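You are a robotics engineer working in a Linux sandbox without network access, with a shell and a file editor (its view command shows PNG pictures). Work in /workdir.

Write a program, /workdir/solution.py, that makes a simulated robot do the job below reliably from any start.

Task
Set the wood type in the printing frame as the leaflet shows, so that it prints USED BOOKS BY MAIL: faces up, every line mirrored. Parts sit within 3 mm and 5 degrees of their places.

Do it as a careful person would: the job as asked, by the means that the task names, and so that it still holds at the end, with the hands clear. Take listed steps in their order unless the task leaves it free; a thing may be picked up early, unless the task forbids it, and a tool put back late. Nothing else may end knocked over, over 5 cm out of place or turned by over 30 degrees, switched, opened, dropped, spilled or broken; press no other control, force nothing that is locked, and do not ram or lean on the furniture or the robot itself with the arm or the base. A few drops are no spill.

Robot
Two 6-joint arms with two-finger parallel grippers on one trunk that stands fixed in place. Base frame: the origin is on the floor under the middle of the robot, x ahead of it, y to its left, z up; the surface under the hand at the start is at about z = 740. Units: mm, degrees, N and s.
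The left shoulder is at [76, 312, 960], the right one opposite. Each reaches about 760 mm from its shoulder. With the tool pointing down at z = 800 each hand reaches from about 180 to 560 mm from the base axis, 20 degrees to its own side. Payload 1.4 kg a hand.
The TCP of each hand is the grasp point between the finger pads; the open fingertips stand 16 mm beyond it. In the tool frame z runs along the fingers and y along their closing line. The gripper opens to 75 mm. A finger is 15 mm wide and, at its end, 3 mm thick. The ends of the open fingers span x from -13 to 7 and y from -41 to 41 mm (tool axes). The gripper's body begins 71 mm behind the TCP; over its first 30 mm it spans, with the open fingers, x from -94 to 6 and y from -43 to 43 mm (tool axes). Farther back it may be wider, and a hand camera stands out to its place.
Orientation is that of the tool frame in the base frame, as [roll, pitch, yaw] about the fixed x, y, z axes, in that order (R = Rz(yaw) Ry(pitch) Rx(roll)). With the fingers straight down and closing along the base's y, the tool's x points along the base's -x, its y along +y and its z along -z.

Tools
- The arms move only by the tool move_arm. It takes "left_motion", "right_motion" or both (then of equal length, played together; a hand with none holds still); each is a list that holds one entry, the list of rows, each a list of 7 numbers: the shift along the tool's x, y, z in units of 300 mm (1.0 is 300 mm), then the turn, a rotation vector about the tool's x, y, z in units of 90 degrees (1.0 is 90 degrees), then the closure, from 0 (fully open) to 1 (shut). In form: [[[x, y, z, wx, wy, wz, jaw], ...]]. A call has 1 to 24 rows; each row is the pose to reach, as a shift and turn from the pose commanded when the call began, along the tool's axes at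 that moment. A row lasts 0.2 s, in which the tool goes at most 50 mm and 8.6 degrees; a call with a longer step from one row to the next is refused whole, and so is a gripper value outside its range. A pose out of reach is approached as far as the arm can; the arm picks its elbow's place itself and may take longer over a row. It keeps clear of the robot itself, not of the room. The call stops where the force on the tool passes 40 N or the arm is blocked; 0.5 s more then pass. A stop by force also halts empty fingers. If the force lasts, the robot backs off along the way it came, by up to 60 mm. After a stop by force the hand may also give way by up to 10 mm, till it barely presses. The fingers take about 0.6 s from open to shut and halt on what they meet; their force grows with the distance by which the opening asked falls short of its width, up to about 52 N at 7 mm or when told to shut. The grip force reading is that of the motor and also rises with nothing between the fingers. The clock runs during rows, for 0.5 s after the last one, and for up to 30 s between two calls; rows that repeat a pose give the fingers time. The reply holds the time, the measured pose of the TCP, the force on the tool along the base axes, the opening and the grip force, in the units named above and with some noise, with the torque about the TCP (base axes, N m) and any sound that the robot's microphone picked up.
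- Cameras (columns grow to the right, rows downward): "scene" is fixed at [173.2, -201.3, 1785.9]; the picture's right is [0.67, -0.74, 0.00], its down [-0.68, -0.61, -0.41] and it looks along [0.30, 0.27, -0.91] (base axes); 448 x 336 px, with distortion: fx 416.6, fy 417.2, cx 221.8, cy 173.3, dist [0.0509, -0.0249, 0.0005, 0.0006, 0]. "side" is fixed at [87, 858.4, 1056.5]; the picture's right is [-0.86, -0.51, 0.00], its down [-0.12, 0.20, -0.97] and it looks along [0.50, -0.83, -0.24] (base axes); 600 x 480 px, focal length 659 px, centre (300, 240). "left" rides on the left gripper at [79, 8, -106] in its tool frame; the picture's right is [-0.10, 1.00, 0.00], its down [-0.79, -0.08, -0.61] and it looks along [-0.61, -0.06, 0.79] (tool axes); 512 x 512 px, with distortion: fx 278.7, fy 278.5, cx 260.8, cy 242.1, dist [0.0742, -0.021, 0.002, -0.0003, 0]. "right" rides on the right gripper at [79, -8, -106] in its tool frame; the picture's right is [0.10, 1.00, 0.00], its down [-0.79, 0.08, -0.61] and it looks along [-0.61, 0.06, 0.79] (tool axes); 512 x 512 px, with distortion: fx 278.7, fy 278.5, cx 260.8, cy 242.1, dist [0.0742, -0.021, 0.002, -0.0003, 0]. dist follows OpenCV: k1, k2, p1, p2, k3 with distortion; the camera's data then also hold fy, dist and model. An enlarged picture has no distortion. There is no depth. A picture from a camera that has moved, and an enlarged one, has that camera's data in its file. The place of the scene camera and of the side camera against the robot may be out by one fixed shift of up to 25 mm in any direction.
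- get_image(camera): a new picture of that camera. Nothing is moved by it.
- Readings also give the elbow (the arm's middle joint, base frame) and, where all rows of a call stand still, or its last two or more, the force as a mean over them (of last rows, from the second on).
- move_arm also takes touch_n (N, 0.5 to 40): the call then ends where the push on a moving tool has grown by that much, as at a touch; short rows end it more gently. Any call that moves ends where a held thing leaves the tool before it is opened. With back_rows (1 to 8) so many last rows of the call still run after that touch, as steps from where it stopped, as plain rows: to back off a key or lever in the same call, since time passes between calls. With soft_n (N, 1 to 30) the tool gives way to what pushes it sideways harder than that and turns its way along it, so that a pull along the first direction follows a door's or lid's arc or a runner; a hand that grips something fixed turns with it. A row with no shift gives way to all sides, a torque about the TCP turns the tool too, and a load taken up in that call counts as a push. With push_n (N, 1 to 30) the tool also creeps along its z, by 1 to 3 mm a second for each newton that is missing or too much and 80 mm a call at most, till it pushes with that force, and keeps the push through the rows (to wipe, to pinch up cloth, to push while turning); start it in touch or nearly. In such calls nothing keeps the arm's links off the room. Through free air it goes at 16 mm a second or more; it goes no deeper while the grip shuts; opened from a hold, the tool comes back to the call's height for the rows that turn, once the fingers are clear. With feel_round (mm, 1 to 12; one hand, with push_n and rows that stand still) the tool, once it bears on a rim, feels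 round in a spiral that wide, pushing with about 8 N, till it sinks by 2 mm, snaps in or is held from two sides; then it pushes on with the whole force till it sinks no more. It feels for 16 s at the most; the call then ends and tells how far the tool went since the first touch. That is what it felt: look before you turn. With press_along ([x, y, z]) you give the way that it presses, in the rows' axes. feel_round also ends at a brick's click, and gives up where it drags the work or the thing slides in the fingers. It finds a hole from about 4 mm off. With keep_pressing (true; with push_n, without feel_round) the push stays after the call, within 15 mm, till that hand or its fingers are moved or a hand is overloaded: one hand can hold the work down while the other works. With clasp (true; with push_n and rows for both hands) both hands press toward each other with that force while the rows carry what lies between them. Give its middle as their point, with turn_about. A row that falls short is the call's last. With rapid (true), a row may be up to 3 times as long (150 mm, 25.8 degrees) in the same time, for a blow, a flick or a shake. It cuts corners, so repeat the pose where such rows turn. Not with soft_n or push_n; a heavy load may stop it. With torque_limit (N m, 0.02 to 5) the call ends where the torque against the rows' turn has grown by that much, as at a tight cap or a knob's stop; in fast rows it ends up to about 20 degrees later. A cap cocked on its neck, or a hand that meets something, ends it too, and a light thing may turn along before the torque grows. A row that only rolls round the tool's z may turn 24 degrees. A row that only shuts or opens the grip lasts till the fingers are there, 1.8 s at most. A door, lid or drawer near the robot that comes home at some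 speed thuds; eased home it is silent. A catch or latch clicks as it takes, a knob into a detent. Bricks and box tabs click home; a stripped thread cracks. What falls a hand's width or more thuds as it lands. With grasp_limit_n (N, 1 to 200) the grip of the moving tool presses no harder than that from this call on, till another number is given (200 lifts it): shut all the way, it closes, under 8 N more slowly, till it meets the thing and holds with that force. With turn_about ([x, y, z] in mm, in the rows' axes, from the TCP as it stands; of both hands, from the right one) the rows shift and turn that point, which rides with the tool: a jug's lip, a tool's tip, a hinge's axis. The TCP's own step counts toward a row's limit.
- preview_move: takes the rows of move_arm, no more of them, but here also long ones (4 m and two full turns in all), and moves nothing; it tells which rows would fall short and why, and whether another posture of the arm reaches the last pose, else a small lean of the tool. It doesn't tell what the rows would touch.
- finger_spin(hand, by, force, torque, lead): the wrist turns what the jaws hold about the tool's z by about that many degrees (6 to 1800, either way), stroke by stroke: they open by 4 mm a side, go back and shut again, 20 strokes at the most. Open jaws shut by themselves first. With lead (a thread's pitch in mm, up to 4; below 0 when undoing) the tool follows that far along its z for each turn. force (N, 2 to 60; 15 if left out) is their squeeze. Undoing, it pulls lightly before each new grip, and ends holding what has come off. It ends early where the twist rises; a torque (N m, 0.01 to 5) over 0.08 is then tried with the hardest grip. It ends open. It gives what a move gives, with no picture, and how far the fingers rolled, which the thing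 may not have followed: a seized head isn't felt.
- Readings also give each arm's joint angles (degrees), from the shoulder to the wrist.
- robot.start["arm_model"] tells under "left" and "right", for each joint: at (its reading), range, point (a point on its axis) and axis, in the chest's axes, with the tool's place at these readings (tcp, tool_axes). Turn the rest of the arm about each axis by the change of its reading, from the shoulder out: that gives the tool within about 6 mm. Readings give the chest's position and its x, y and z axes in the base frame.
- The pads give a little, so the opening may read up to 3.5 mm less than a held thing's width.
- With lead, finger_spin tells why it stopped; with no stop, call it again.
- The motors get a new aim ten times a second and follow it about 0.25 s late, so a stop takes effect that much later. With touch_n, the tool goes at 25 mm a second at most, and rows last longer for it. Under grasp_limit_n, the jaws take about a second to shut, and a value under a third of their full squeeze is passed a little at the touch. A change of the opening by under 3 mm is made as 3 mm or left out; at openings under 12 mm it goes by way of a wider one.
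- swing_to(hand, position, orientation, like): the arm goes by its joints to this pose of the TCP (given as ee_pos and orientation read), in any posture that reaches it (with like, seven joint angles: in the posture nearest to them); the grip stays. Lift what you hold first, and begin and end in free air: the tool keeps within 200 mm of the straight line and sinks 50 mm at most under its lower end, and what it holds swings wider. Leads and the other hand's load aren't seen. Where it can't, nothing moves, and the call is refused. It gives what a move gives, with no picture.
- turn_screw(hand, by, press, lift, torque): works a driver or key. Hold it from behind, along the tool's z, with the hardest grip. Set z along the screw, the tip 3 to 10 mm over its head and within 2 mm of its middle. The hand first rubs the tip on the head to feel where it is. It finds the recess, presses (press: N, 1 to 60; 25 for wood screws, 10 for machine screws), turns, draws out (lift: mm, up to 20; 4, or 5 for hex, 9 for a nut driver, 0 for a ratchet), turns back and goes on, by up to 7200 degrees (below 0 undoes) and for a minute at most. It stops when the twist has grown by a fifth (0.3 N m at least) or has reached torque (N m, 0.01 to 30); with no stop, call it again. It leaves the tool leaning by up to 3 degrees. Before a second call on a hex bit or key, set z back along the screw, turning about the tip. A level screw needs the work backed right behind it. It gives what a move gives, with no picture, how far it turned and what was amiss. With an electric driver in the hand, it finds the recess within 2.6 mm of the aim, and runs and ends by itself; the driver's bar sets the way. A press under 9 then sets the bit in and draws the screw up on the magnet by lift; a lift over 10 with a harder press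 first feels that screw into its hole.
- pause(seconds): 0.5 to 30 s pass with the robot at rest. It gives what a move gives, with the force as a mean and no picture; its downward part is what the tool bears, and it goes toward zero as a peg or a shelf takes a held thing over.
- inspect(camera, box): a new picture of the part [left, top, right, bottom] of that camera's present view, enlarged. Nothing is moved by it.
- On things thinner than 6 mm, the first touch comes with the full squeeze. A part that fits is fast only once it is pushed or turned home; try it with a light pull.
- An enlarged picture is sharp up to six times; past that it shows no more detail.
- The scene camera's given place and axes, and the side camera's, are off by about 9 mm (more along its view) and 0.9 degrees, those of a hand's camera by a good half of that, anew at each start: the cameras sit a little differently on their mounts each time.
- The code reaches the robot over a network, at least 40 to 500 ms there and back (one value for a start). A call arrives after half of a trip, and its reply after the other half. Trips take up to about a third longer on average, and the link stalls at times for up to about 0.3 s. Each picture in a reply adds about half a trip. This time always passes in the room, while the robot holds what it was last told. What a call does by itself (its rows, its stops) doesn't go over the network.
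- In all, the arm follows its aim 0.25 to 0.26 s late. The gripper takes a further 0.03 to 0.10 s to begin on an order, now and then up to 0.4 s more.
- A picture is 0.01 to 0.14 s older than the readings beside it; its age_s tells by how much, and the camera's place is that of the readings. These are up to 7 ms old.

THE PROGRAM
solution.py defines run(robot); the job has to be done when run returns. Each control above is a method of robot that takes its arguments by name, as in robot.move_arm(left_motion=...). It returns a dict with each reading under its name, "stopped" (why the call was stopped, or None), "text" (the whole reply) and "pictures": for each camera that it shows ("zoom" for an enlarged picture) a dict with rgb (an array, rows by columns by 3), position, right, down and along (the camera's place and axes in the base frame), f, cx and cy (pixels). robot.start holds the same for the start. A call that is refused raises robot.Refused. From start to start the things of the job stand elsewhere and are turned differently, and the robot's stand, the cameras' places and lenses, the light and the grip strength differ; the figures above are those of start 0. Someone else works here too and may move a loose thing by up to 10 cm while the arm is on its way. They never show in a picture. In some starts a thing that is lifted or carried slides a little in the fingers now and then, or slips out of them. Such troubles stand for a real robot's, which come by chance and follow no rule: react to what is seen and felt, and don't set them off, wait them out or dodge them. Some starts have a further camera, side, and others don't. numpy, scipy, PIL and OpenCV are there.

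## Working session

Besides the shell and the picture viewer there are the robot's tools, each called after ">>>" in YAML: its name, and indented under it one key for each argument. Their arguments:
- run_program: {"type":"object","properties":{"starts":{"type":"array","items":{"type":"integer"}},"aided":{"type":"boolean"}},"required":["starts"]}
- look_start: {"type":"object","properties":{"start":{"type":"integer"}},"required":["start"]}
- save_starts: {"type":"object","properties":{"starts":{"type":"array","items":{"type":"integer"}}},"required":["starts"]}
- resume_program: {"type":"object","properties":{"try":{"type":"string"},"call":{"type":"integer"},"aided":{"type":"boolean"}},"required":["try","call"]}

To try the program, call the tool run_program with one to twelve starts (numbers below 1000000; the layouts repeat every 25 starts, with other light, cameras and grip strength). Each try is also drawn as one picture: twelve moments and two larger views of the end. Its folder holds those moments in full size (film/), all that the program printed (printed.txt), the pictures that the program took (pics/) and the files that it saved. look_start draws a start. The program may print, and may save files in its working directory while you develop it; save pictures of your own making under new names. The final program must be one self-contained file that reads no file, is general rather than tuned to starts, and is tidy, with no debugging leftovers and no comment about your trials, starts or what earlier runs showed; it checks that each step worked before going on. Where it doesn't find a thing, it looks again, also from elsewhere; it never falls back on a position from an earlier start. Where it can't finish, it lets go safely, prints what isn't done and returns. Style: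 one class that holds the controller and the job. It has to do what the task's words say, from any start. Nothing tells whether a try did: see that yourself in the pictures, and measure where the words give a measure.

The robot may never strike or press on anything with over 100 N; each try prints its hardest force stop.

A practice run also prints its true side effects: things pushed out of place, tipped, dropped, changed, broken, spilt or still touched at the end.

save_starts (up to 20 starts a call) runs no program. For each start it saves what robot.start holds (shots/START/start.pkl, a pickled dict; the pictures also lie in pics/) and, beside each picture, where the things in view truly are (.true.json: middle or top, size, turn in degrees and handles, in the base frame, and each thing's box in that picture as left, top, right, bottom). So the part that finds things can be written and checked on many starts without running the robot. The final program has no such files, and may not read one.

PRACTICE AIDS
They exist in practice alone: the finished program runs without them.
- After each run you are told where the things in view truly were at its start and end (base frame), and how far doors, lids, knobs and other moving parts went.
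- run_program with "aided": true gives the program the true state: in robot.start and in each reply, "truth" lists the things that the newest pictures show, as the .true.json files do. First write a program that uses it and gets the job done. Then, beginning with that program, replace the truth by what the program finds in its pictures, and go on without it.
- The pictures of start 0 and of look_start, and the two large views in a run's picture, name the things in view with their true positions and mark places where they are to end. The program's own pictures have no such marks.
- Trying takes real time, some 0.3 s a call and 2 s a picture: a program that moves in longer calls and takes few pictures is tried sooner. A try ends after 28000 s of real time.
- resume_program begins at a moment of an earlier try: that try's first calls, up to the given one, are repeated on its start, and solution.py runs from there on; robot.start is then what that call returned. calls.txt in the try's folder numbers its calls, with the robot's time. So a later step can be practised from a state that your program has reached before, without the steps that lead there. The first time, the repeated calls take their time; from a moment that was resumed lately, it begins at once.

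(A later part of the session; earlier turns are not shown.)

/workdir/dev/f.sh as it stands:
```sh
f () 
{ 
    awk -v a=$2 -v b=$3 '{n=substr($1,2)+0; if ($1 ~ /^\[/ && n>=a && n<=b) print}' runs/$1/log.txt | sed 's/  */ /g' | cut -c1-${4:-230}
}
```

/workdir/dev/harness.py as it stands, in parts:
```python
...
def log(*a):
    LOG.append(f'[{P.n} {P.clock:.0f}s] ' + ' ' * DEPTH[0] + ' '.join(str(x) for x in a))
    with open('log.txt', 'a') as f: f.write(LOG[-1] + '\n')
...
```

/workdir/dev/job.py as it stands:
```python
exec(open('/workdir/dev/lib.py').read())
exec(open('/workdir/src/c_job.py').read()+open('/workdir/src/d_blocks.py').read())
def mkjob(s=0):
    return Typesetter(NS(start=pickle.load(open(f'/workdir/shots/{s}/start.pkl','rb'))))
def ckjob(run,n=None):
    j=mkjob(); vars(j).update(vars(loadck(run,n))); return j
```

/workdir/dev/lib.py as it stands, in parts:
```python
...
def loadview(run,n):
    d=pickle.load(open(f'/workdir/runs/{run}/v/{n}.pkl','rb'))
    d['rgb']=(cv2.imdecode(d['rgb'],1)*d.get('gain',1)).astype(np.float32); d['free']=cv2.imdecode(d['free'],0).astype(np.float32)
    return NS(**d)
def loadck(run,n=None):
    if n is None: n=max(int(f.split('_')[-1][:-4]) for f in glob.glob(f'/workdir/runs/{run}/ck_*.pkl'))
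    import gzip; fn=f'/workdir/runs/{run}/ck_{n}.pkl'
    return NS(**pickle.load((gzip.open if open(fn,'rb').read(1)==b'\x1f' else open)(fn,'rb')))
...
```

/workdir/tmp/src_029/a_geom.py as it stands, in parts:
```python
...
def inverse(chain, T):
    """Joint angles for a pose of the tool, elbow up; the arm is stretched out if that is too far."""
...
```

View /workdir/tmp/show.png

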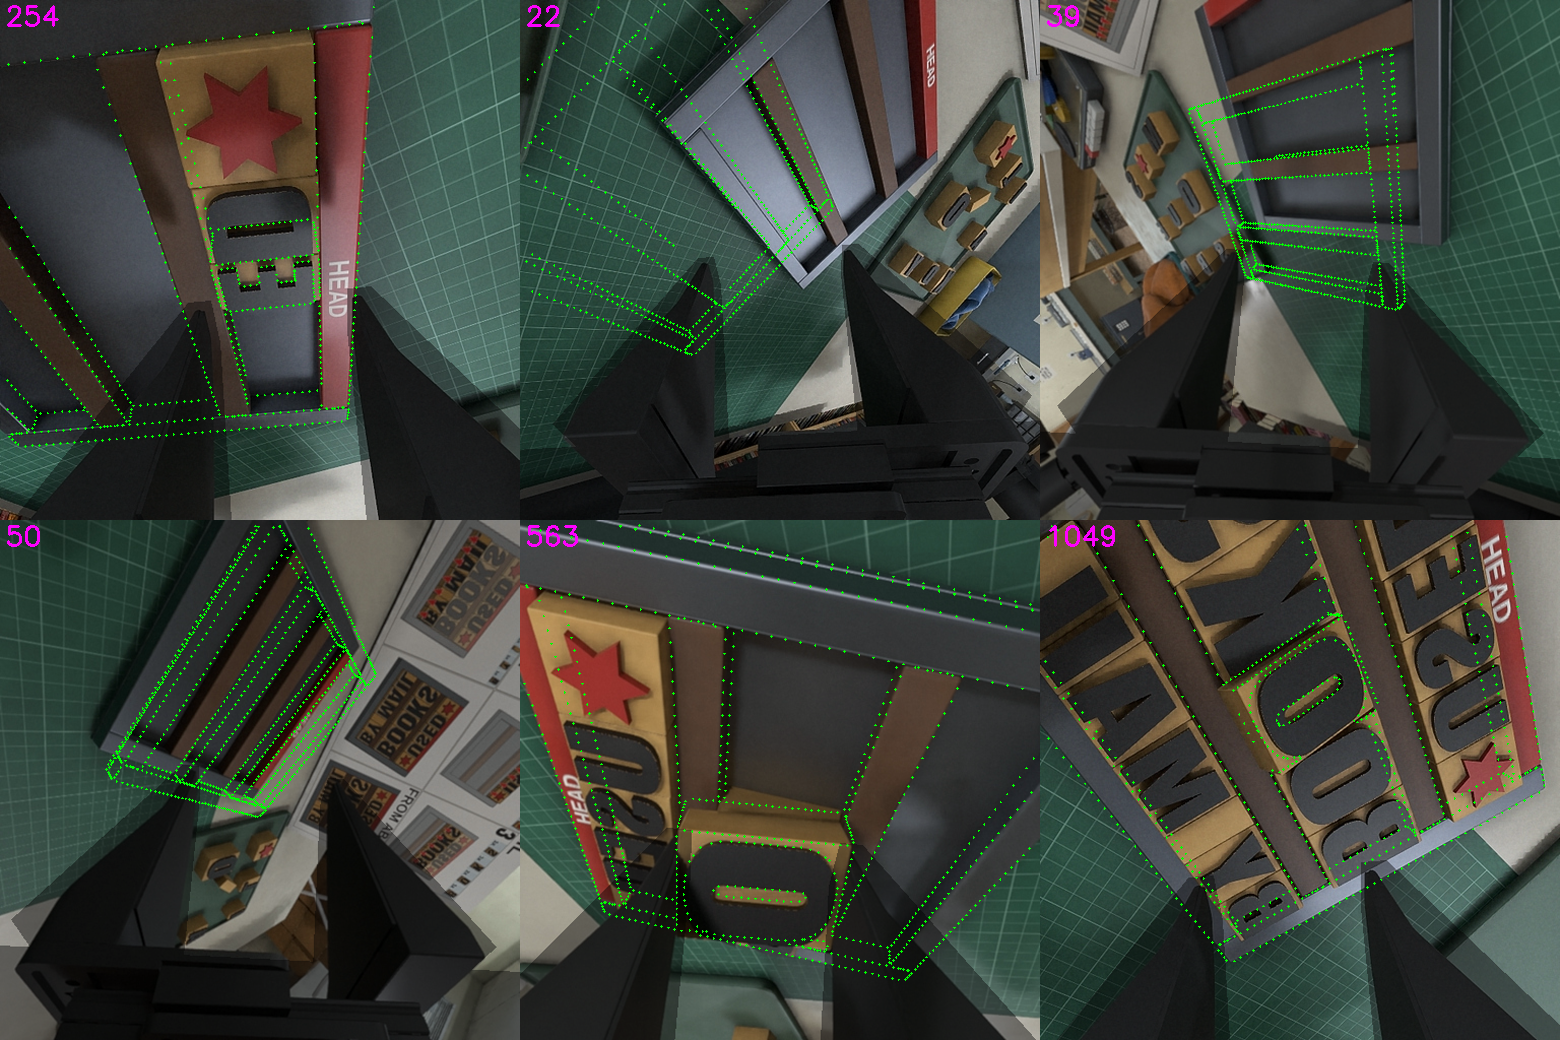

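```bash
cd /workdir; . dev/f.sh; for s in 35 36 31; do echo == $s; n=$(grep 'draw_frame' runs/029_start$s/log.txt | tail -1 | sed 's/^\[\([0-9]*\).*/\1/'); f 029_start$s $n $((n+34)) 170 | grep -v ' look \|spot_frame' | head -34; done
```

```text
== 35
[1135 2261s] -> {T=<[376.9 -5. 737.8] y-112.8 t2.6> score=0.90}
[1135 2261s] draw_frame [154.8 -13.4 0. ]
[1135 2261s] frame_grip [154.8 -13.4 0. ]
[1135 2261s] -> [right,{cost=71.20 width=48 opening=57.00 route=[154.8 -13.4 0. ] T=<[375.4 -8.8 777.2] ty67.2 t28.0>}]
[1136 2270s] grip right (57.0,) 57.0 0.0
[1137 2275s] drive right 19 <[375.4 -8.8 817.2] ty67.2 t28.0> miss [-0.5 -2.2 1.8] [ 0.2 0.1 -0.3] lead [-2.3 1.5 -3.3 0.1 0.4 0.3] F [-1.4, -0.3, 1.0] w 57.0
[1138 2275s] -> {T=<[375.6 -3.6 740.7] y-112.7 t0.6> score=0.85}
[1139 2280s] drive right 1 <[374.1 -7.3 797.9] ty67.2 t28.0> miss [ 0.8 0.7 -1.5] [0.1 0.2 0.1] lead [-3. 0.8 -1.8 -0.1 0.1 0.2] F [-0.5, -0.8, 0.0] w 57.0
[1140 2282s] drive right 1 <[374.1 -7.3 797.9] ty67.2 t28.0> miss [-1. 0.1 -0.9] [-0.1 -0.2 0.1] lead [-2. 0.8 -0.9 0.1 0.3 0.1] F [-0.1, -0.7, -0.4] w 57.0
[1141 2283s] drive right 2 <[374.1 -7.3 777.9] ty67.2 t28.0> miss [-0.1 -0.7 0.3] [-0.3 0. 0.1] lead [-2. 0.8 -0.9 0.1 0.3 0.1] F [-1.4, -0.1, 2.1] w 57.0
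[1142 2285s] grip right (0,) 46.8 49.8
[1143 2286s] drive right 1 <[387.6 -8.9 782.1] ty67.2 t28.0> miss [-10.7 -0.4 -2.3] [0.1 2.4 0.1] lead [-2. 0.8 -0.9 0.1 0.3 0.1] F [-3.6, 0.2, 0.8] w 46.8
[1144 2288s] drive right 1 <[390.9 -10.3 779.1] ty67.2 t28.0> miss [-12.6 0.8 0.1] [ 0.4 3.4 -0. ] lead [ 8.7 1.3 0.8 -0. -2.1 0.2] F [-7.6, 0.9, 3.7] w 46.8
[1145 2289s] drive right 1 <[392.2 -10.7 781.8] ty67.2 t28.0> miss [-12.9 1.3 -2.2] [ 0.5 3.3 -0. ] lead [21.4 0.8 -0.1 -0.4 -5.5 0.4] F [-9.8, 0.9, 5.3] w 46.8
[1146 2290s] drive right 1 <[393.2 -10.5 783.3] ty67.2 t28.0> miss [-12.5 0.7 -3.4] [0.6 3.3 0.1] lead [34.3 -0.2 1.4 -0.9 -8.8 0.6] F [-13.9, 1.7, 5.2] w 46.8
[1147 2292s] drive right 1 <[394.7 -10.8 783.5] ty67.2 t28.0> miss [-12.5 1.1 -3.8] [0.5 3.6 0. ] lead [ 46.8 -0.8 4.1 -1.5 -12. 0.7] F [-18.5, 1.9, 9.5] w 46.8
[1148 2293s] drive right 1 <[396.2 -10.9 786.3] ty67.2 t28.0> miss [-12.7 1.1 -6.1] [0.5 3.4 0.1] lead [ 59.3 -1.7 7.1 -2. -15.6 0.9] F [-19.2, 4.2, 6.7] w 46.8
[1149 2294s] drive right 1 <[397.4 -10.8 784.9] ty67.2 t28.0> miss [-10.7 0.5 -5.3] [0.4 3. 0.4] lead [ 71.9 -2.7 12.5 -2.5 -19. 1. ] F [-23.7, 3.2, 10.9] w 46.8
[1150 2296s] drive right 1 <[400.7 -11.3 786.6] ty67.2 t28.0> miss [-0.2 -2.1 -7.7] [-0.3 -0.4 1.3] lead [ 82.6 -3.1 17.1 -2.8 -21.9 0.8] F [-20.8, 2.3, 6.5] w 46.8
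[1151 2297s] drive right 1 <[414.5 -14.3 783.5] ty67.2 t28.0> miss [ 1.9 -1.5 -1.8] [-0.7 -0.9 1.1] lead [ 82.7 -1. 24.7 -2.4 -21.6 -0.5] F [-15.7, 3.1, -5.4] w 46.8
[1152 2298s] drive right 1 <[430.3 -16.5 779.1] ty67.2 t28.0> miss [ 2.8 -2. 2.4] [-0.9 -1.3 0.4] lead [ 80.8 0.5 26.5 -1.5 -20.8 -1.7] F [-17.0, 0.6, -1.9] w 46.8
[1153 2300s] drive right 1 <[447.1 -18.8 779.1] ty67.2 t28.0> miss [-0.3 -1. 2.5] [-0.3 -0.1 -0.1] lead [ 78.1 2.5 24.2 -0.5 -19.6 -2. ] F [-16.8, 0.3, 5.2] w 46.8
[1154 2301s] drive right 1 <[460.8 -20. 785.3] ty67.2 t28.0> miss [-2.1 -0.9 -2.6] [-0.3 0.5 -0.4] lead [ 78.5 3.6 21.6 -0.2 -19.5 -1.8] F [-16.8, 1.0, -3.8] w 46.8
[1155 2303s] drive right 1 <[472.7 -21. 779.7] ty67.2 t28.0> miss [-3.3 -0.3 1.6] [-0.1 1.3 -0.4] lead [ 80.6 4.6 24. 0.1 -20. -1.4] F [-17.6, -1.0, 5.7] w 46.8
[1156 2304s] drive right 1 <[483.4 -21.2 785.2] ty67.2 t28.0> miss [ 2.1 -0.7 -4.6] [-0.2 -0.3 -0.5] lead [ 84. 5. 22.1 0.2 -21.2 -0.9] F [-17.2, 0.9, -3.3] w 46.8
[1157 2305s] drive right 1 <[499.4 -21.6 779.1] ty67.2 t28.0> miss [ 2. -1. 1.5] [-0.3 -0.6 -0.4] lead [ 82. 5.7 26.7 0.3 -21. -0.4] F [-16.4, -0.5, -3.1] w 46.8
[1158 2307s] drive right 1 <[515.4 -21.8 779.1] ty67.2 t28.0> miss [-2.3 -0.5 0.6] [-0.3 0.7 -0.1] lead [ 80. 6.7 25.4 0.5 -20.4 0.1] F [-20.6, -1.6, 2.8] w 46.8
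[1159 2308s] drive right 1 <[527.1 -21.2 781.7] ty67.2 t28.0> miss [-2.5 -0.7 -1.1] [-0.3 1.1 -0.1] lead [ 82.4 7.4 24.5 0.8 -21.1 0.3] F [-17.2, -1.0, 2.8] w 46.8
[1160 2309s] drive right 1 <[528.5 -21.1 782.5] ty67.2 t28.0> miss [ 7. -0.2 -2.2] [-0.4 -1.7 -0.2] lead [ 85. 8.2 25.2 1.2 -22.2 0.4] F [-17.7, -3.4, 4.7] w 46.8
[1161 2310s] drive right 1 <[528.5 -21.1 783.6] ty67.2 t28.0> miss [ 7.3 -0.6 -1.6] [-0.2 -2. -0.2] lead [ 78. 8.3 27.9 1.5 -20.5 0.6] F [-10.2, 2.6, -3.5] w 46.8
[1162 2311s] drive right 1 <[528.5 -21.1 779.1] ty67.2 t28.0> miss [ 7.1 -0.6 5.2] [ 0.1 -1.6 0.1] lead [ 70.7 8.8 30.1 1.7 -18.5 0.7] F [-10.0, 1.4, -2.7] w 46.8
[1163 2312s] drive right 1 <[528.5 -21.1 781.3] ty67.2 t28.0> miss [ 5.6 -0.1 3.3] [ 0.1 -1.8 0.1] lead [ 63.7 9.2 25.4 1.6 -16.9 0.6] F [-9.4, 0.1, -3.5] w 46.8
[1164 2314s] drive right 1 <[528.5 -21.1 781.7] ty67.2 t28.0> miss [ 5.4 -0.1 4.5] [-0.4 -1.6 0. ] lead [ 58.1 9.3 22.7 1.5 -15.1 0.5] F [-11.6, -1.1, -2.9] w 46.8
[1165 2315s] drive right 1 <[528.5 -21.1 783.2] ty67.2 t28.0> miss [ 4.9 -0.3 2.5] [-0.3 -1.3 0.1] lead [ 52.7 9.4 18.6 1.9 -13.5 0.4] F [-9.8, -0.9, -1.4] w 46.8
== 36
[832 1830s] row [-0.3 -0.4 1.4 -0.1 -0.1 -0.4] 0.89 1
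[832 1830s] seat slot(blank,22,-59) ok [ 1.1 -0. 0.8 -0.2 -0.2 0.2] 1.0 face 0.99
[832 1830s] seat slot(Y,43,-59) ok [ 0.7 -0. 0. -0.1 -0. 0.1] 0.98 face 0.86
[832 1830s] seat slot(B,68,-59) ok [ 1. 0.3 -0.2 -1. 0.1 -0.2] 0.94 face 0.77
[832 1830s] draw_frame [180.1 -30. 0. ]
[832 1830s] frame_grip [180.1 -30. 0. ]
[832 1830s] -> [left,{cost=82.31 width=36 opening=45.00 route=[180.1 -30. 0. ] T=<[285.2 69.4 776.3] ty30.6 t0.0>}]
[833 1832s] grip left (45.0,) 45.4 0.1
[835 1842s] drive left 36 <[285.2 69.4 816.3] ty30.6 t0.0> miss [ 0. -1.3 -0.4] [ 0.2 0.1 -0.2] lead [-0.3 -1.5 -0.1 0. -0.2 0.1] F [1.1, -1.0, -0.3] w 45.4
[836 1842s] -> {T=<[372.1 52.9 740.5] y30.7 t0.7> score=0.90}
[837 1846s] drive left 1 <[283.7 68.7 796.7] ty30.6 t0.0> miss [ 0.8 -0.5 0.4] [-0.1 -0.3 0.1] lead [-1.1 -1. -0.5 0.1 0.1 -0. ] F [0.1, 0.1, 0.3] w 45.4
[838 1848s] drive left 2 <[283.7 68.7 776.7] ty30.6 t0.0> miss [-0.4 -0.5 0.5] [0.1 0.1 0.1] lead [-1.1 -1. -0.5 0.1 0.1 -0. ] F [-0.5, 0.1, -0.1] w 45.4
[839 1849s] grip left (0,) 34.9 49.6
[840 1851s] drive left 1 <[297. 66.1 778.2] ty30.6 t0.0> miss [-9.8 3.7 0.9] [ 0.9 2. -0. ] lead [-1.1 -1. -0.5 0.1 0.1 -0. ] F [-3.6, 0.7, -0.1] w 34.9
[841 1852s] drive left 1 <[300.9 67.4 778.2] ty30.6 t0.0> miss [-11.7 3. 1.3] [ 0.5 3.2 -0.2] lead [ 8.7 -4.7 -1.3 -0.8 -1.9 0. ] F [-7.0, -0.2, 0.6] w 34.9
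[842 1854s] drive left 1 <[303. 67.8 778.2] ty30.6 t0.0> miss [-12.7 3.1 0.9] [ 0.2 3.2 -0.4] lead [20.4 -7.8 -2.4 -1.3 -5.1 0.2] F [-9.5, 0.3, 1.0] w 34.9
[843 1855s] drive left 1 <[304.1 68.4 778.2] ty30.6 t0.0> miss [-12.9 2.7 0.4] [ 0.1 2.8 -0.5] lead [ 33.1 -11. -3. -1.5 -8.3 0.6] F [-11.6, -0.1, 1.4] w 34.9
[844 1856s] drive left 1 <[304.9 68.4 778.2] ty30.6 t0.0> miss [-12.4 2.6 -0.3] [ 0.4 3.2 -0.5] lead [ 45.9 -13.8 -3.2 -1.7 -11.1 1.1] F [-14.4, 1.7, 5.5] w 34.9
[845 1858s] drive left 1 <[306.3 68.4 781.8] ty30.6 t0.0> miss [-11.2 3.1 -3.3] [ 0.4 2.9 -0.5] lead [ 58.4 -16.5 -2.7 -2.1 -14.3 1.6] F [-16.4, 0.0, -1.9] w 34.9
[846 1859s] drive left 1 <[308.8 68.8 778.2] ty30.6 t0.0> miss [-11.6 3. -0.8] [ 0.7 2.6 -0.7] lead [ 69.6 -19.7 0.8 -2.6 -17.2 2. ] F [-20.3, 2.9, 6.7] w 34.9
[847 1861s] drive left 1 <[310.8 69.1 782.1] ty30.6 t0.0> miss [-8.7 3.5 -4.5] [ 0.6 1.7 -1. ] lead [ 81.2 -22.8 1.7 -3.5 -19.8 2.7] F [-19.2, 1.1, 4.2] w 34.9
[848 1862s] drive left 1 <[315.8 69.6 780.5] ty30.6 t0.0> miss [-3.2 2.9 -3.4] [ 0.3 0.7 -1.3] lead [ 89.8 -26.3 6.4 -4.2 -21.5 3.6] F [-19.9, 2.6, 5.8] w 34.9
[849 1864s] drive left 1 <[326.2 69.4 781.2] ty30.6 t0.0> miss [ 0.7 2.1 -3.4] [ 0.6 -0.5 -1. ] lead [ 93. -29.2 9.8 -4.7 -22.2 4.8] F [-18.3, 2.4, 3.3] w 34.9
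[850 1865s] drive left 1 <[340.6 68.2 780.1] ty30.6 t0.0> miss [ 7.3 -0.1 -1.6] [ 0.2 -2.2 -0.2] lead [ 92.2 -31.2 13.2 -5.6 -21.7 5.6] F [-16.6, 2.2, -2.7] w 34.9
[851 1867s] drive left 1 <[361.4 64.6 778.2] ty30.6 t0.0> miss [-1.5 0.9 2.5] [ 0.4 -0. 0.1] lead [ 84.9 -31.1 14.6 -5.9 -19.5 5.7] F [-17.5, 2.5, 0.6] w 34.9
[852 1868s] drive left 1 <[373.4 62. 778.2] ty30.6 t0.0> miss [ 1.6 -0.7 1.3] [0.3 0.1 0.7] lead [ 86.4 -32. 12.1 -6.3 -19.5 5.5] F [-16.8, 5.4, 2.6] w 34.9
[853 1869s] drive left 1 <[388.5 57.8 781.4] ty30.6 t0.0> miss [-3.6 1.3 -0.9] [0.4 0.8 0.4] lead [ 84.9 -31.4 10.7 -6.4 -19.6 4.8] F [-17.8, 3.2, 1.0] w 34.9
[854 1871s] drive left 1 <[398.5 55.5 778.2] ty30.6 t0.0> miss [-2.8 1. -0.3] [0.2 0.6 0.3] lead [ 88.4 -32.7 11.6 -6.7 -20.4 4.3] F [-17.8, 3.7, 4.0] w 34.9
[855 1872s] drive left 1 <[409.3 52.9 780.7] ty30.6 t0.0> miss [ 1.3 0. -1.7] [ 0.4 -0.2 0.1] lead [ 91.2 -33.7 11.9 -6.9 -21.1 4. ] F [-13.1, 2.7, 3.9] w 34.9
[856 1874s] drive left 1 <[424. 49.2 781.8] ty30.6 t0.0> miss [ 0.9 0.5 -1.8] [ 0.5 -0.2 -0.2] lead [ 89.9 -33.7 13.6 -7.2 -20.9 3.8] F [-17.4, 4.5, 2.5] w 34.9
[857 1875s] drive left 1 <[438.3 45.8 781.7] ty30.6 t0.0> miss [ 3.4 -0.3 0.6] [ 0. -0.8 0.1] lead [ 89. -34.2 15.3 -7.7 -20.7 3.8] F [-16.6, 4.1, -1.0] w 34.9
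[858 1877s] drive left 1 <[455. 41.1 779.3] ty30.6 t0.0> miss [0. 0.4 2.2] [-0.3 0.1 0.1] lead [ 85.7 -33.9 14.6 -7.7 -19.9 3.7] F [-18.5, 5.2, 1.6] w 34.9
[859 1878s] drive left 1 <[463.2 38.4 778.5] ty30.6 t0.0> miss [ 0.4 -0.2 1.5] [ 0.2 -0.1 0.2] lead [ 85.6 -34.3 12.5 -7.4 -20. 3.6] F [-14.8, 3.1, 2.1] w 34.9
[860 1881s] drive left 1 <[463.6 38.2 780. ] ty30.8 t0.2> miss [-6.8 -0.2 2.6] [-0.1 1.5 -0.1] lead [-1.1 -1. -0.5 0.1 0.1 -0. ] F [-0.2, -1.4, -0.6] w 34.9
== 31
[668 1210s] -> {T=<[375.7 21.8 740.9] y-59.9 t0.8> score=0.93}
[668 1210s] draw_frame [141. 6.5 0. ]
[668 1210s] frame_grip [141. 6.5 0. ]
[668 1210s] -> [left,{cost=81.99 width=36 opening=45.00 route=[141. 6.5 0. ] T=<[308.2 21.9 776.2] ty-60.0 t0.0>}]
[669 1219s] grip left (45.0,) 45.4 0.0
[670 1224s] drive left 18 <[308.2 21.9 816.2] ty-60.0 t0.0> miss [-0.3 0.3 0.3] [0.1 0.2 0. ] lead [ 0.1 -0.6 0.7 -0. -0.1 -0.1] F [-0.1, 0.0, -0.7] w 45.4
[671 1224s] -> {T=<[374.8 21.7 740.8] y-60.0 t0.6> score=0.90}
[672 1229s] drive left 1 <[306.8 22.4 797. ] ty-60.0 t0.0> miss [-1.1 0.7 -0.1] [ 0.2 0.2 -0.1] lead [ 1.2 -1.3 0.8 -0.2 -0.3 0. ] F [-0.3, 0.6, 0.7] w 45.4
[673 1231s] drive left 2 <[306.8 22.4 777. ] ty-60.0 t0.0> miss [ 1.1 -1. 1.6] [-0.1 -0.2 0. ] lead [ 1.2 -1.3 0.8 -0.2 -0.3 0. ] F [-0.8, 0.1, -0.9] w 45.4
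[674 1232s] grip left (0,) 34.9 56.1
[675 1233s] drive left 1 <[322.2 22.3 779.5] ty-60.0 t0.0> miss [-10. -0.1 0.6] [-0. 2.5 0.5] lead [ 1.2 -1.3 0.8 -0.2 -0.3 0. ] F [-3.4, -0.8, -0.4] w 34.9
[676 1234s] drive left 1 <[326.1 22.8 779.5] ty-60.0 t0.0> miss [-12. -0.4 0.9] [-0.3 3. 0.5] lead [11.3 -1.2 0.2 -0.2 -2.8 -0.4] F [-7.4, -0.8, 1.5] w 34.9
[677 1235s] drive left 1 <[328.1 22.9 779.5] ty-60.0 t0.0> miss [-12.6 -0.1 0.4] [-0.5 3.2 0.5] lead [23.3 -0.8 -0.7 0. -5.8 -0.9] F [-11.6, -0.3, 2.3] w 34.9
[678 1236s] drive left 1 <[329.5 23.4 781.5] ty-60.0 t0.0> miss [-12.2 -0.6 -1.1] [-0.6 3.2 0.5] lead [36. -0.8 -1.1 0.5 -9. -1.3] F [-13.0, -7.5, 2.8] w 34.9
[679 1238s] drive left 1 <[331.2 23.4 782.3] ty-60.0 t0.0> miss [-11.6 -0.1 -1.7] [-0.6 2.8 0.3] lead [ 48.2 -0.2 0. 1. -12.3 -1.8] F [-15.9, -6.5, 0.7] w 34.9
[680 1239s] drive left 1 <[333.6 23.8 779.5] ty-60.0 t0.0> miss [-10.3 0.3 0.3] [-0.2 2.5 0.2] lead [ 59.8 -0.2 1.8 1.6 -15.1 -2. ] F [-18.5, -4.0, 3.8] w 34.9
[681 1240s] drive left 1 <[337.3 24.6 782.4] ty-60.0 t0.0> miss [-7.4 1.3 -3.2] [-0.2 2.1 -0.1] lead [ 70.2 -0.5 1.5 1.7 -17.7 -2.2] F [-18.9, -5.5, 5.8] w 34.9
[682 1241s] drive left 1 <[343.9 26.1 783.3] ty-60.0 t0.0> miss [-2.4 2.3 -4.1] [ 0.4 0.7 -0.8] lead [ 77.6 -1.9 4.7 1.8 -19.8 -2.1] F [-20.2, -3.8, 7.6] w 34.9
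[683 1242s] drive left 1 <[355.5 28.4 784.5] ty-60.0 t0.0> miss [ 4. 2.3 -3.5] [ 0.4 -0.8 -0.7] lead [ 80. -4.2 9. 1.3 -20.4 -1.4] F [-14.8, -3.9, 4.3] w 34.9
[684 1243s] drive left 1 <[373.6 30.3 784. ] ty-60.0 t0.0> miss [4.5 1.8 0.4] [ 0.9 -1.8 -0.3] lead [ 75.9 -6.5 12.6 0.8 -19.6 -0.8] F [-15.7, -1.5, 0.8] w 34.9
[685 1245s] drive left 1 <[392. 31.3 781.4] ty-60.0 t0.0> miss [0.6 1.4 3.9] [ 0.8 -0.4 0.1] lead [ 71.4 -8.3 12.3 -0.1 -17.8 -0.7] F [-18.7, 1.8, 0.8] w 34.9
[686 1246s] drive left 1 <[406.6 31.6 782.3] ty-60.0 t0.0> miss [-5.3 1.9 1.7] [0.4 1.1 0.4] lead [ 70.8 -9.7 8.4 -0.9 -17.3 -0.9] F [-20.2, 0.2, 2.1] w 34.9
[687 1247s] drive left 1 <[415.2 31.9 785.5] ty-60.0 t0.0> miss [-2.9 1.6 -1.3] [0.4 1. 0.3] lead [ 76.2 -11.6 6.8 -1.3 -18.4 -1.4] F [-17.9, 0.2, 1.9] w 34.9
[688 1248s] drive left 1 <[426.1 31.5 781.2] ty-60.0 t0.0> miss [-5.5 2.5 1.2] [0.6 1.1 0.2] lead [ 79.1 -13.2 8.2 -1.6 -19.5 -1.7] F [-18.4, -0.3, 4.1] w 34.9
[689 1250s] drive left 1 <[434.4 31.2 785.3] ty-60.0 t0.0> miss [-0.6 1.8 -2.7] [0.1 0.6 0. ] lead [ 84.6 -15.7 7. -2.2 -20.5 -2. ] F [-14.5, -1.2, 2.7] w 34.9
[690 1251s] drive left 1 <[447.1 28.8 784.5] ty-60.0 t0.0> miss [ 0.3 2.6 -1.7] [ 0.7 -0.3 -0.1] lead [ 85.2 -17.5 9.8 -2.4 -21.1 -2. ] F [-18.5, 1.5, 4.5] w 34.9
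[691 1253s] drive left 1 <[447.4 31.4 782.8] ty-60.1 t0.7> miss [-4.1 -0.1 1.1] [0. 1.1 0.2] lead [ 1.2 -1.3 0.8 -0.2 -0.3 0. ] F [-3.8, 1.6, -0.2] w 34.9
[692 1254s] grip left (45.0,) 44.8 0.1
[693 1256s] drive left 1 <[448.8 29.6 824.5] ty-59.8 t0.4> miss [ 1.2 -0.9 0. ] [-0.2 -0.2 0. ] lead [ 0.1 -0.4 0.8 -0. -0.1 0. ] F [1.2, -0.7, -0.1] w 44.8
[694 1259s] drive left 9 <[474.9 32.1 923.9] ty-90.6 t12.0> miss [ 0.5 0.8 -0.9] [-0. 0.2 0.2] lead [-0.4 -1.2 1.7 0. -0.3 -0.1] F [-0.2, 0.3, -0.5] w 44.8
[695 1259s] -> {T=<[507.4 30.5 740.3] y-60.0 t0.7> score=0.80}
[695 1259s] look_into slot(star,-67,59)
[696 1266s] drive left 11 <[499.8 92.9 868.4] ty-121.4 t0.0> miss [-0. -0.7 2.7] [-0. -0.3 -0.1] lead [-0.4 -0.5 -1. 0. 0. -0. ] F [-1.2, 1.1, -0.5] w 44.8
[697 1266s] row [-2.3 1.3 -1.1 -0.4 -0.3 0.2] 0.76 7
```

```bash
cd /workdir; cat > tmp/z.py <<'E'
exec(open('/workdir/dev/job.py').read())
import os,re
rows=[]
for s in range(29,37):
    run=f'029_start{s}'
    L=open(f'runs/{run}/log.txt').read().split('\n')
    cks=sorted(int(f.split('_')[-1][:-4]) for f in glob.glob(f'runs/{run}/ck_*.pkl'))
    j=loadck(run,min(c for c in cks if c>170))
    groups=[]
    for i,l in enumerate(L):
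        if ' pick {' in l: groups.append([])
        if ' sight ' in l and '!!' not in l and 'look' in L[i+1]: groups[-1].append(int(L[i+1].split()[0][1:]))
    for g in groups:
        out=[]
        for n in g:
            if not os.path.exists(f'runs/{run}/v/{n}.pkl'): continue
            v=loadview(run,n); arm=j.arms[v.name]; f=max(v.fits,key=lambda f:f[4])
            if f[4]<.8: continue
            q=inverse(arm.chain,v.read@inv(arm.eye)); out.append((np.degrees(q[2]),f[3][:3,3]))
        if len(out)>1 and min(o[0] for o in out)<45: print(s,v.name,'shift',arm.flaws[9:],' '.join(f'{a:.0f}:{p[0]:.1f},{p[2]:.1f}' for a,p in out))
        elif out and out[0][0]<48: print(s,v.name,'shift',arm.flaws[9:],' '.join(f'{a:.0f}:{p[0]:.1f},{p[2]:.1f}' for a,p in out))
E
python3 tmp/z.py
```

```text
30 left shift [-2.96 -2.02  3.66] 47:556.2,743.4
30 left shift [-2.96 -2.02  3.66] 44:557.4,744.0
30 right shift [-1.83  7.24  2.07] 44:553.6,745.1
30 left shift [-2.96 -2.02  3.66] 47:638.4,744.8
32 left shift [ 7.62 -0.52  2.36] 45:556.7,745.2
33 left shift [-3.31 -4.58  4.22] 48:554.1,744.1
35 right shift [-18.57  -0.5    3.73] 37:565.2,742.5 35:567.3,742.5 29:571.7,743.8 25:577.6,745.1
35 right shift [-18.57  -0.5    3.73] 38:565.4,742.4 32:568.8,742.9 29:572.0,743.8
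35 right shift [-18.57  -0.5    3.73] 38:594.6,742.6 33:598.4,743.5 26:606.4,745.4
35 right shift [-18.57  -0.5    3.73] 40:592.9,742.2 40:593.1,743.1
36 right shift [ 5.66  4.6  -2.09] 47:617.9,746.8
```

```bash
cd /workdir && wc -l src/*.py && cat src/a_geom.py
```

```text
  180 src/a_geom.py
  508 src/b_vision.py
  459 src/c_job.py
  603 src/d_blocks.py
 1750 total
"""Sets wood type in a printing frame so that it prints USED BOOKS BY MAIL.

Lengths are in mm. A pose is a 4 x 4 matrix. The frame's x runs along its rows and its y toward
the HEAD rail; a block's x runs across its letter, its y toward the letter's top, its z to the face.
"""
from collections import Counter
from itertools import islice, product
from types import SimpleNamespace as NS

import cv2
import numpy as np
from numpy.linalg import inv, norm
from scipy.optimize import least_squares
from scipy.spatial.transform import Rotation

# The forme as the leaflet shows it from above: each row's y, its blocks' depth, letters and widths.
LINES = [(58.6, 36, "*DESU*", (32, 27, 21, 24, 28, 32)),
         (0.0, 48, "SKOOB", (29, 33, 35, 35, 32)),
         (-58.6, 36, "LIAM YB", (22, 13, 29, 34, 15, 26, 25))]
SYMMETRIC = "*OI "
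BODY_H, TYPE_H = 20.0, 23.0
FLOOR, RIM, WALL, HALF_ROW, PLAY = 7.0, 19.0, 14.0, 83.0, 0.6
TABLE = 740.0

# Mirrored outlines, in per cent of the half size of the letter.
GLYPHS = {
    "*": "0,-93 -28,-44 -89,-46 -56,0 -89,46 -28,44 0,93 28,44 89,46 56,0 89,-46 28,-44",
    "A": "-100,-100 -63,100 63,100 100,-100 29,-100 23,-68 -23,-68 -29,-100/-17,-35 17,-35 0,70",
    "B": "-68,-91 -89,-76 -100,-49 -100,-25 -92,-6 -78,5 -55,11 -83,21 -95,34 -95,64 -85,82 -64,94 "
         "-34,100 100,100 100,-100 -21,-100 -46,-97/20,-66 20,-7 -10,-8 -20,-17 -20,-52 -12,-62/"
         "20,24 20,69 -4,69 -15,63 -15,33 -5,25",
    "D": "-78,-87 -95,-66 -100,-39 -100,61 -89,80 -68,93 -36,100 100,100 100,-100 -25,-100 -51,-97/"
         "18,-65 18,66 -12,63 -20,51 -20,-54 -12,-62",
    "E": "-100,-100 -100,-61 -1,-61 -1,-15 -90,-15 -90,23 -1,23 -1,61 -94,61 -94,100 100,100 100,-100",
    "I": "-100,-100 -100,100 100,100 100,-100",
    "K": "-100,-100 -48,8 -90,100 -13,100 23,22 23,100 100,100 100,-100 23,-100 23,-8 -20,-100",
    "L": "-100,-100 -100,-65 0,-65 0,100 100,100 100,-100",
    "M": "-100,-100 -100,100 -22,100 0,-24 22,100 100,100 100,-100 53,-100 53,38 23,-100 -23,-100 "
         "-53,38 -53,-100",
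    "O": "-42,-97 -74,-87 -90,-73 -100,-50 -100,50 -90,75 -74,87 -42,97 0,100 42,97 74,87 90,75 "
         "100,50 100,-50 90,-73 74,-87 42,-97 0,-100/0,-64 14,-60 19,-50 19,50 14,60 0,64 -14,60 "
         "-19,50 -19,-50 -14,-60",
    "S": "-31,-100 -67,-91 -86,-78 -100,-55 -100,-28 -91,-15 -77,-3 11,41 21,53 11,63 -6,64 -16,56 "
         "-16,42 -96,42 -96,56 -84,78 -62,92 -23,100 23,100 62,92 85,80 97,61 97,39 75,15 -9,-27 "
         "-19,-38 -19,-58 -3,-64 14,-61 19,-53 19,-25 99,-25 98,-58 85,-79 62,-92 22,-100",
    "U": "-75,-87 -93,-70 -100,-52 -100,100 -21,100 -21,-50 -14,-61 0,-64 14,-61 21,-50 21,100 "
         "100,100 100,-52 93,-70 75,-87 39,-97 0,-100 -39,-97",
    "Y": "-37,-100 -37,-33 -100,100 -23,100 0,35 23,100 100,100 37,-33 37,-100",
}

# Materials and their colours as log(red / green), log(blue / green).
GROUND, STEEL, BROWN, RED, WOOD, INK = range(6)
CHROMA = np.array([[-.3, -.15], [-.02, .05], [.26, -.2], [.95, -.12], [.23, -.5], [0, 0]])
PALE = np.array([.02, -.07])


# ---------------------------------------------------------------- geometry

def pose(R=np.eye(3), p=(0, 0, 0)):
    T = np.eye(4)
    T[:3, :3], T[:3, 3] = R, p
    return T


def shift(*p):
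    return pose(p=p)


def rotation(vector):
    return cv2.Rodrigues(np.asarray(vector, float))[0]


def about(axis, degrees):
    return rotation(np.radians(degrees) * np.eye(3)["xyz".index(axis)])


def turn_of(T):
    return Rotation.from_matrix(T[:3, :3]).as_rotvec(degrees=True)


def yaw_of(T):
    return np.degrees(np.arctan2(T[1, 0] - T[0, 1], T[0, 0] + T[1, 1]))


def tilt_of(T):
    return np.degrees(np.arccos(np.clip(T[2, 2], -1, 1)))


def apply(T, points):
    return np.asarray(points, float) @ T[:3, :3].T + T[:3, 3]


def nudge(T, d):
    """T shifted (mm) and turned (degrees) in its own axes."""
    return T @ pose(rotation(np.radians(d[3:])), d[:3])


def offset(A, B):
    """The nudge that takes A to B."""
    D = inv(A) @ B
    return np.r_[D[:3, 3], turn_of(D)]


def downward(yaw, tilt=0):
    """A hand's orientation: fingers down, then leaning away from the camera's side by tilt."""
    return about("z", yaw) @ np.diag([-1., 1., -1.]) @ about("y", -tilt)


def pinch_pose(R, point, height):
    """The hand's pose in orientation R with its pads over point and its fingertips down at height."""
    lowest = min((R @ [corner, 0, 16])[2] for corner in (-7, 6))
    return pose(R, np.r_[point - (R @ [-2, 0, 12])[:2], height - lowest])


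def angle_about(axis, a, b):
    return np.arctan2(axis @ np.cross(a, b), a @ b - (a @ axis) * (b @ axis))


# ---------------------------------------------------------------- arm kinematics

JOINTS = [0, 1, 3, 4, 5, 6]
JOINT_MARGIN = np.array([10, 5, 35, 3, 10, 5])      # a nearly straight elbow may snap through
ELBOW_LEAST = np.radians(33)
BEAM_FRONT, BEAM_TOP = 182.0, 895.0
HAND = np.array([*product((10, -94), (-48, 48), (-71, -150)), *product((98,), (-20, 20), (-90, -125)),
                 (0, -61, -90), (0, 61, -90)])


def make_chain(model, chest):
    axes = np.array(model["axis"])[JOINTS] @ chest[:3, :3].T
    axes /= norm(axes, axis=1, keepdims=True)
    points = apply(chest, np.array(model["point"])[JOINTS])
    tip = chest @ pose(Rotation.from_matrix(np.transpose(model["tool_axes"])).as_matrix(), model["tcp"])
    return NS(at=np.radians(model["at"])[JOINTS], limits=np.radians(model["range"])[JOINTS], axes=axes,
              points=points, tip=tip, wrist=points[4] + axes[4] * (axes[4] @ (points[5] - points[4])))


def forward(chain, q):
    """The tool's pose, and the lever (m) of the hand's weight about each joint."""
    T, axes, points = np.eye(4), [], []
    for axis, point, angle in zip(chain.axes, chain.points, q - chain.at):
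        axes.append(T[:3, :3] @ axis)
        points.append(apply(T, point))
        R = rotation(axis * angle)
        T = T @ pose(R, point - R @ point)
    T = T @ chain.tip
    axes, reach = np.array(axes), apply(T, [-40, 0, -110]) - np.array(points)
    return T, (axes[:, 1] * reach[:, 0] - axes[:, 0] * reach[:, 1]) / 1000


def inverse(chain, T):
    """Joint angles for a pose of the tool, elbow up; the arm is stretched out if that is too far."""
    (swivel, pitch, _, _, lean, roll), (base, shoulder, elbow, knuckle, _, _) = chain.axes, chain.points
    M = T @ inv(chain.tip)
    wrist = apply(M, chain.wrist) - base
    d1 = angle_about(swivel, chain.wrist - base, wrist)
    back = rotation(-swivel * d1)
    R = back @ M[:3, :3]
    now = angle_about(lean, pitch, roll)
    d5 = np.sign(now) * np.arccos(np.clip(pitch @ R @ roll, -1, 1)) - now
    d234 = angle_about(pitch, rotation(lean * d5) @ roll, R @ roll)
    d6 = angle_about(roll, lean, rotation(-lean * d5) @ rotation(-pitch * d234) @ R @ lean)
    span = back @ wrist + base + rotation(pitch * d234) @ (knuckle - chain.wrist) - shoulder
    upper, fore = elbow - shoulder, knuckle - elbow
    now = angle_about(pitch, upper, fore)
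    cosine = (span @ span - upper @ upper - fore @ fore) / (2 * norm(upper) * norm(fore))
    d3 = np.sign(now) * np.arccos(np.clip(cosine, -1, 1)) - now
    d2 = angle_about(pitch, upper + rotation(pitch * d3) @ fore, span)
    return (chain.at + [d1, d2, d3, d234 - d2 - d3, d5, d6] + np.pi) % (2 * np.pi) - np.pi


def joint_error(chain, flaws, q):
    """True minus read joint angles: a fixed offset plus the sag under the hand's weight."""
    return np.radians(flaws[:6] + np.r_[0, flaws[6:9], 0, 0] * forward(chain, q)[1])


def true_pose(chain, flaws, q, T):
    """Where something on the hand truly is that the readings put at T; the last flaws shift the whole arm."""
    return shift(*flaws[9:]) @ forward(chain, q + joint_error(chain, flaws, q))[0] @ inv(forward(chain, q)[0]) @ T
```

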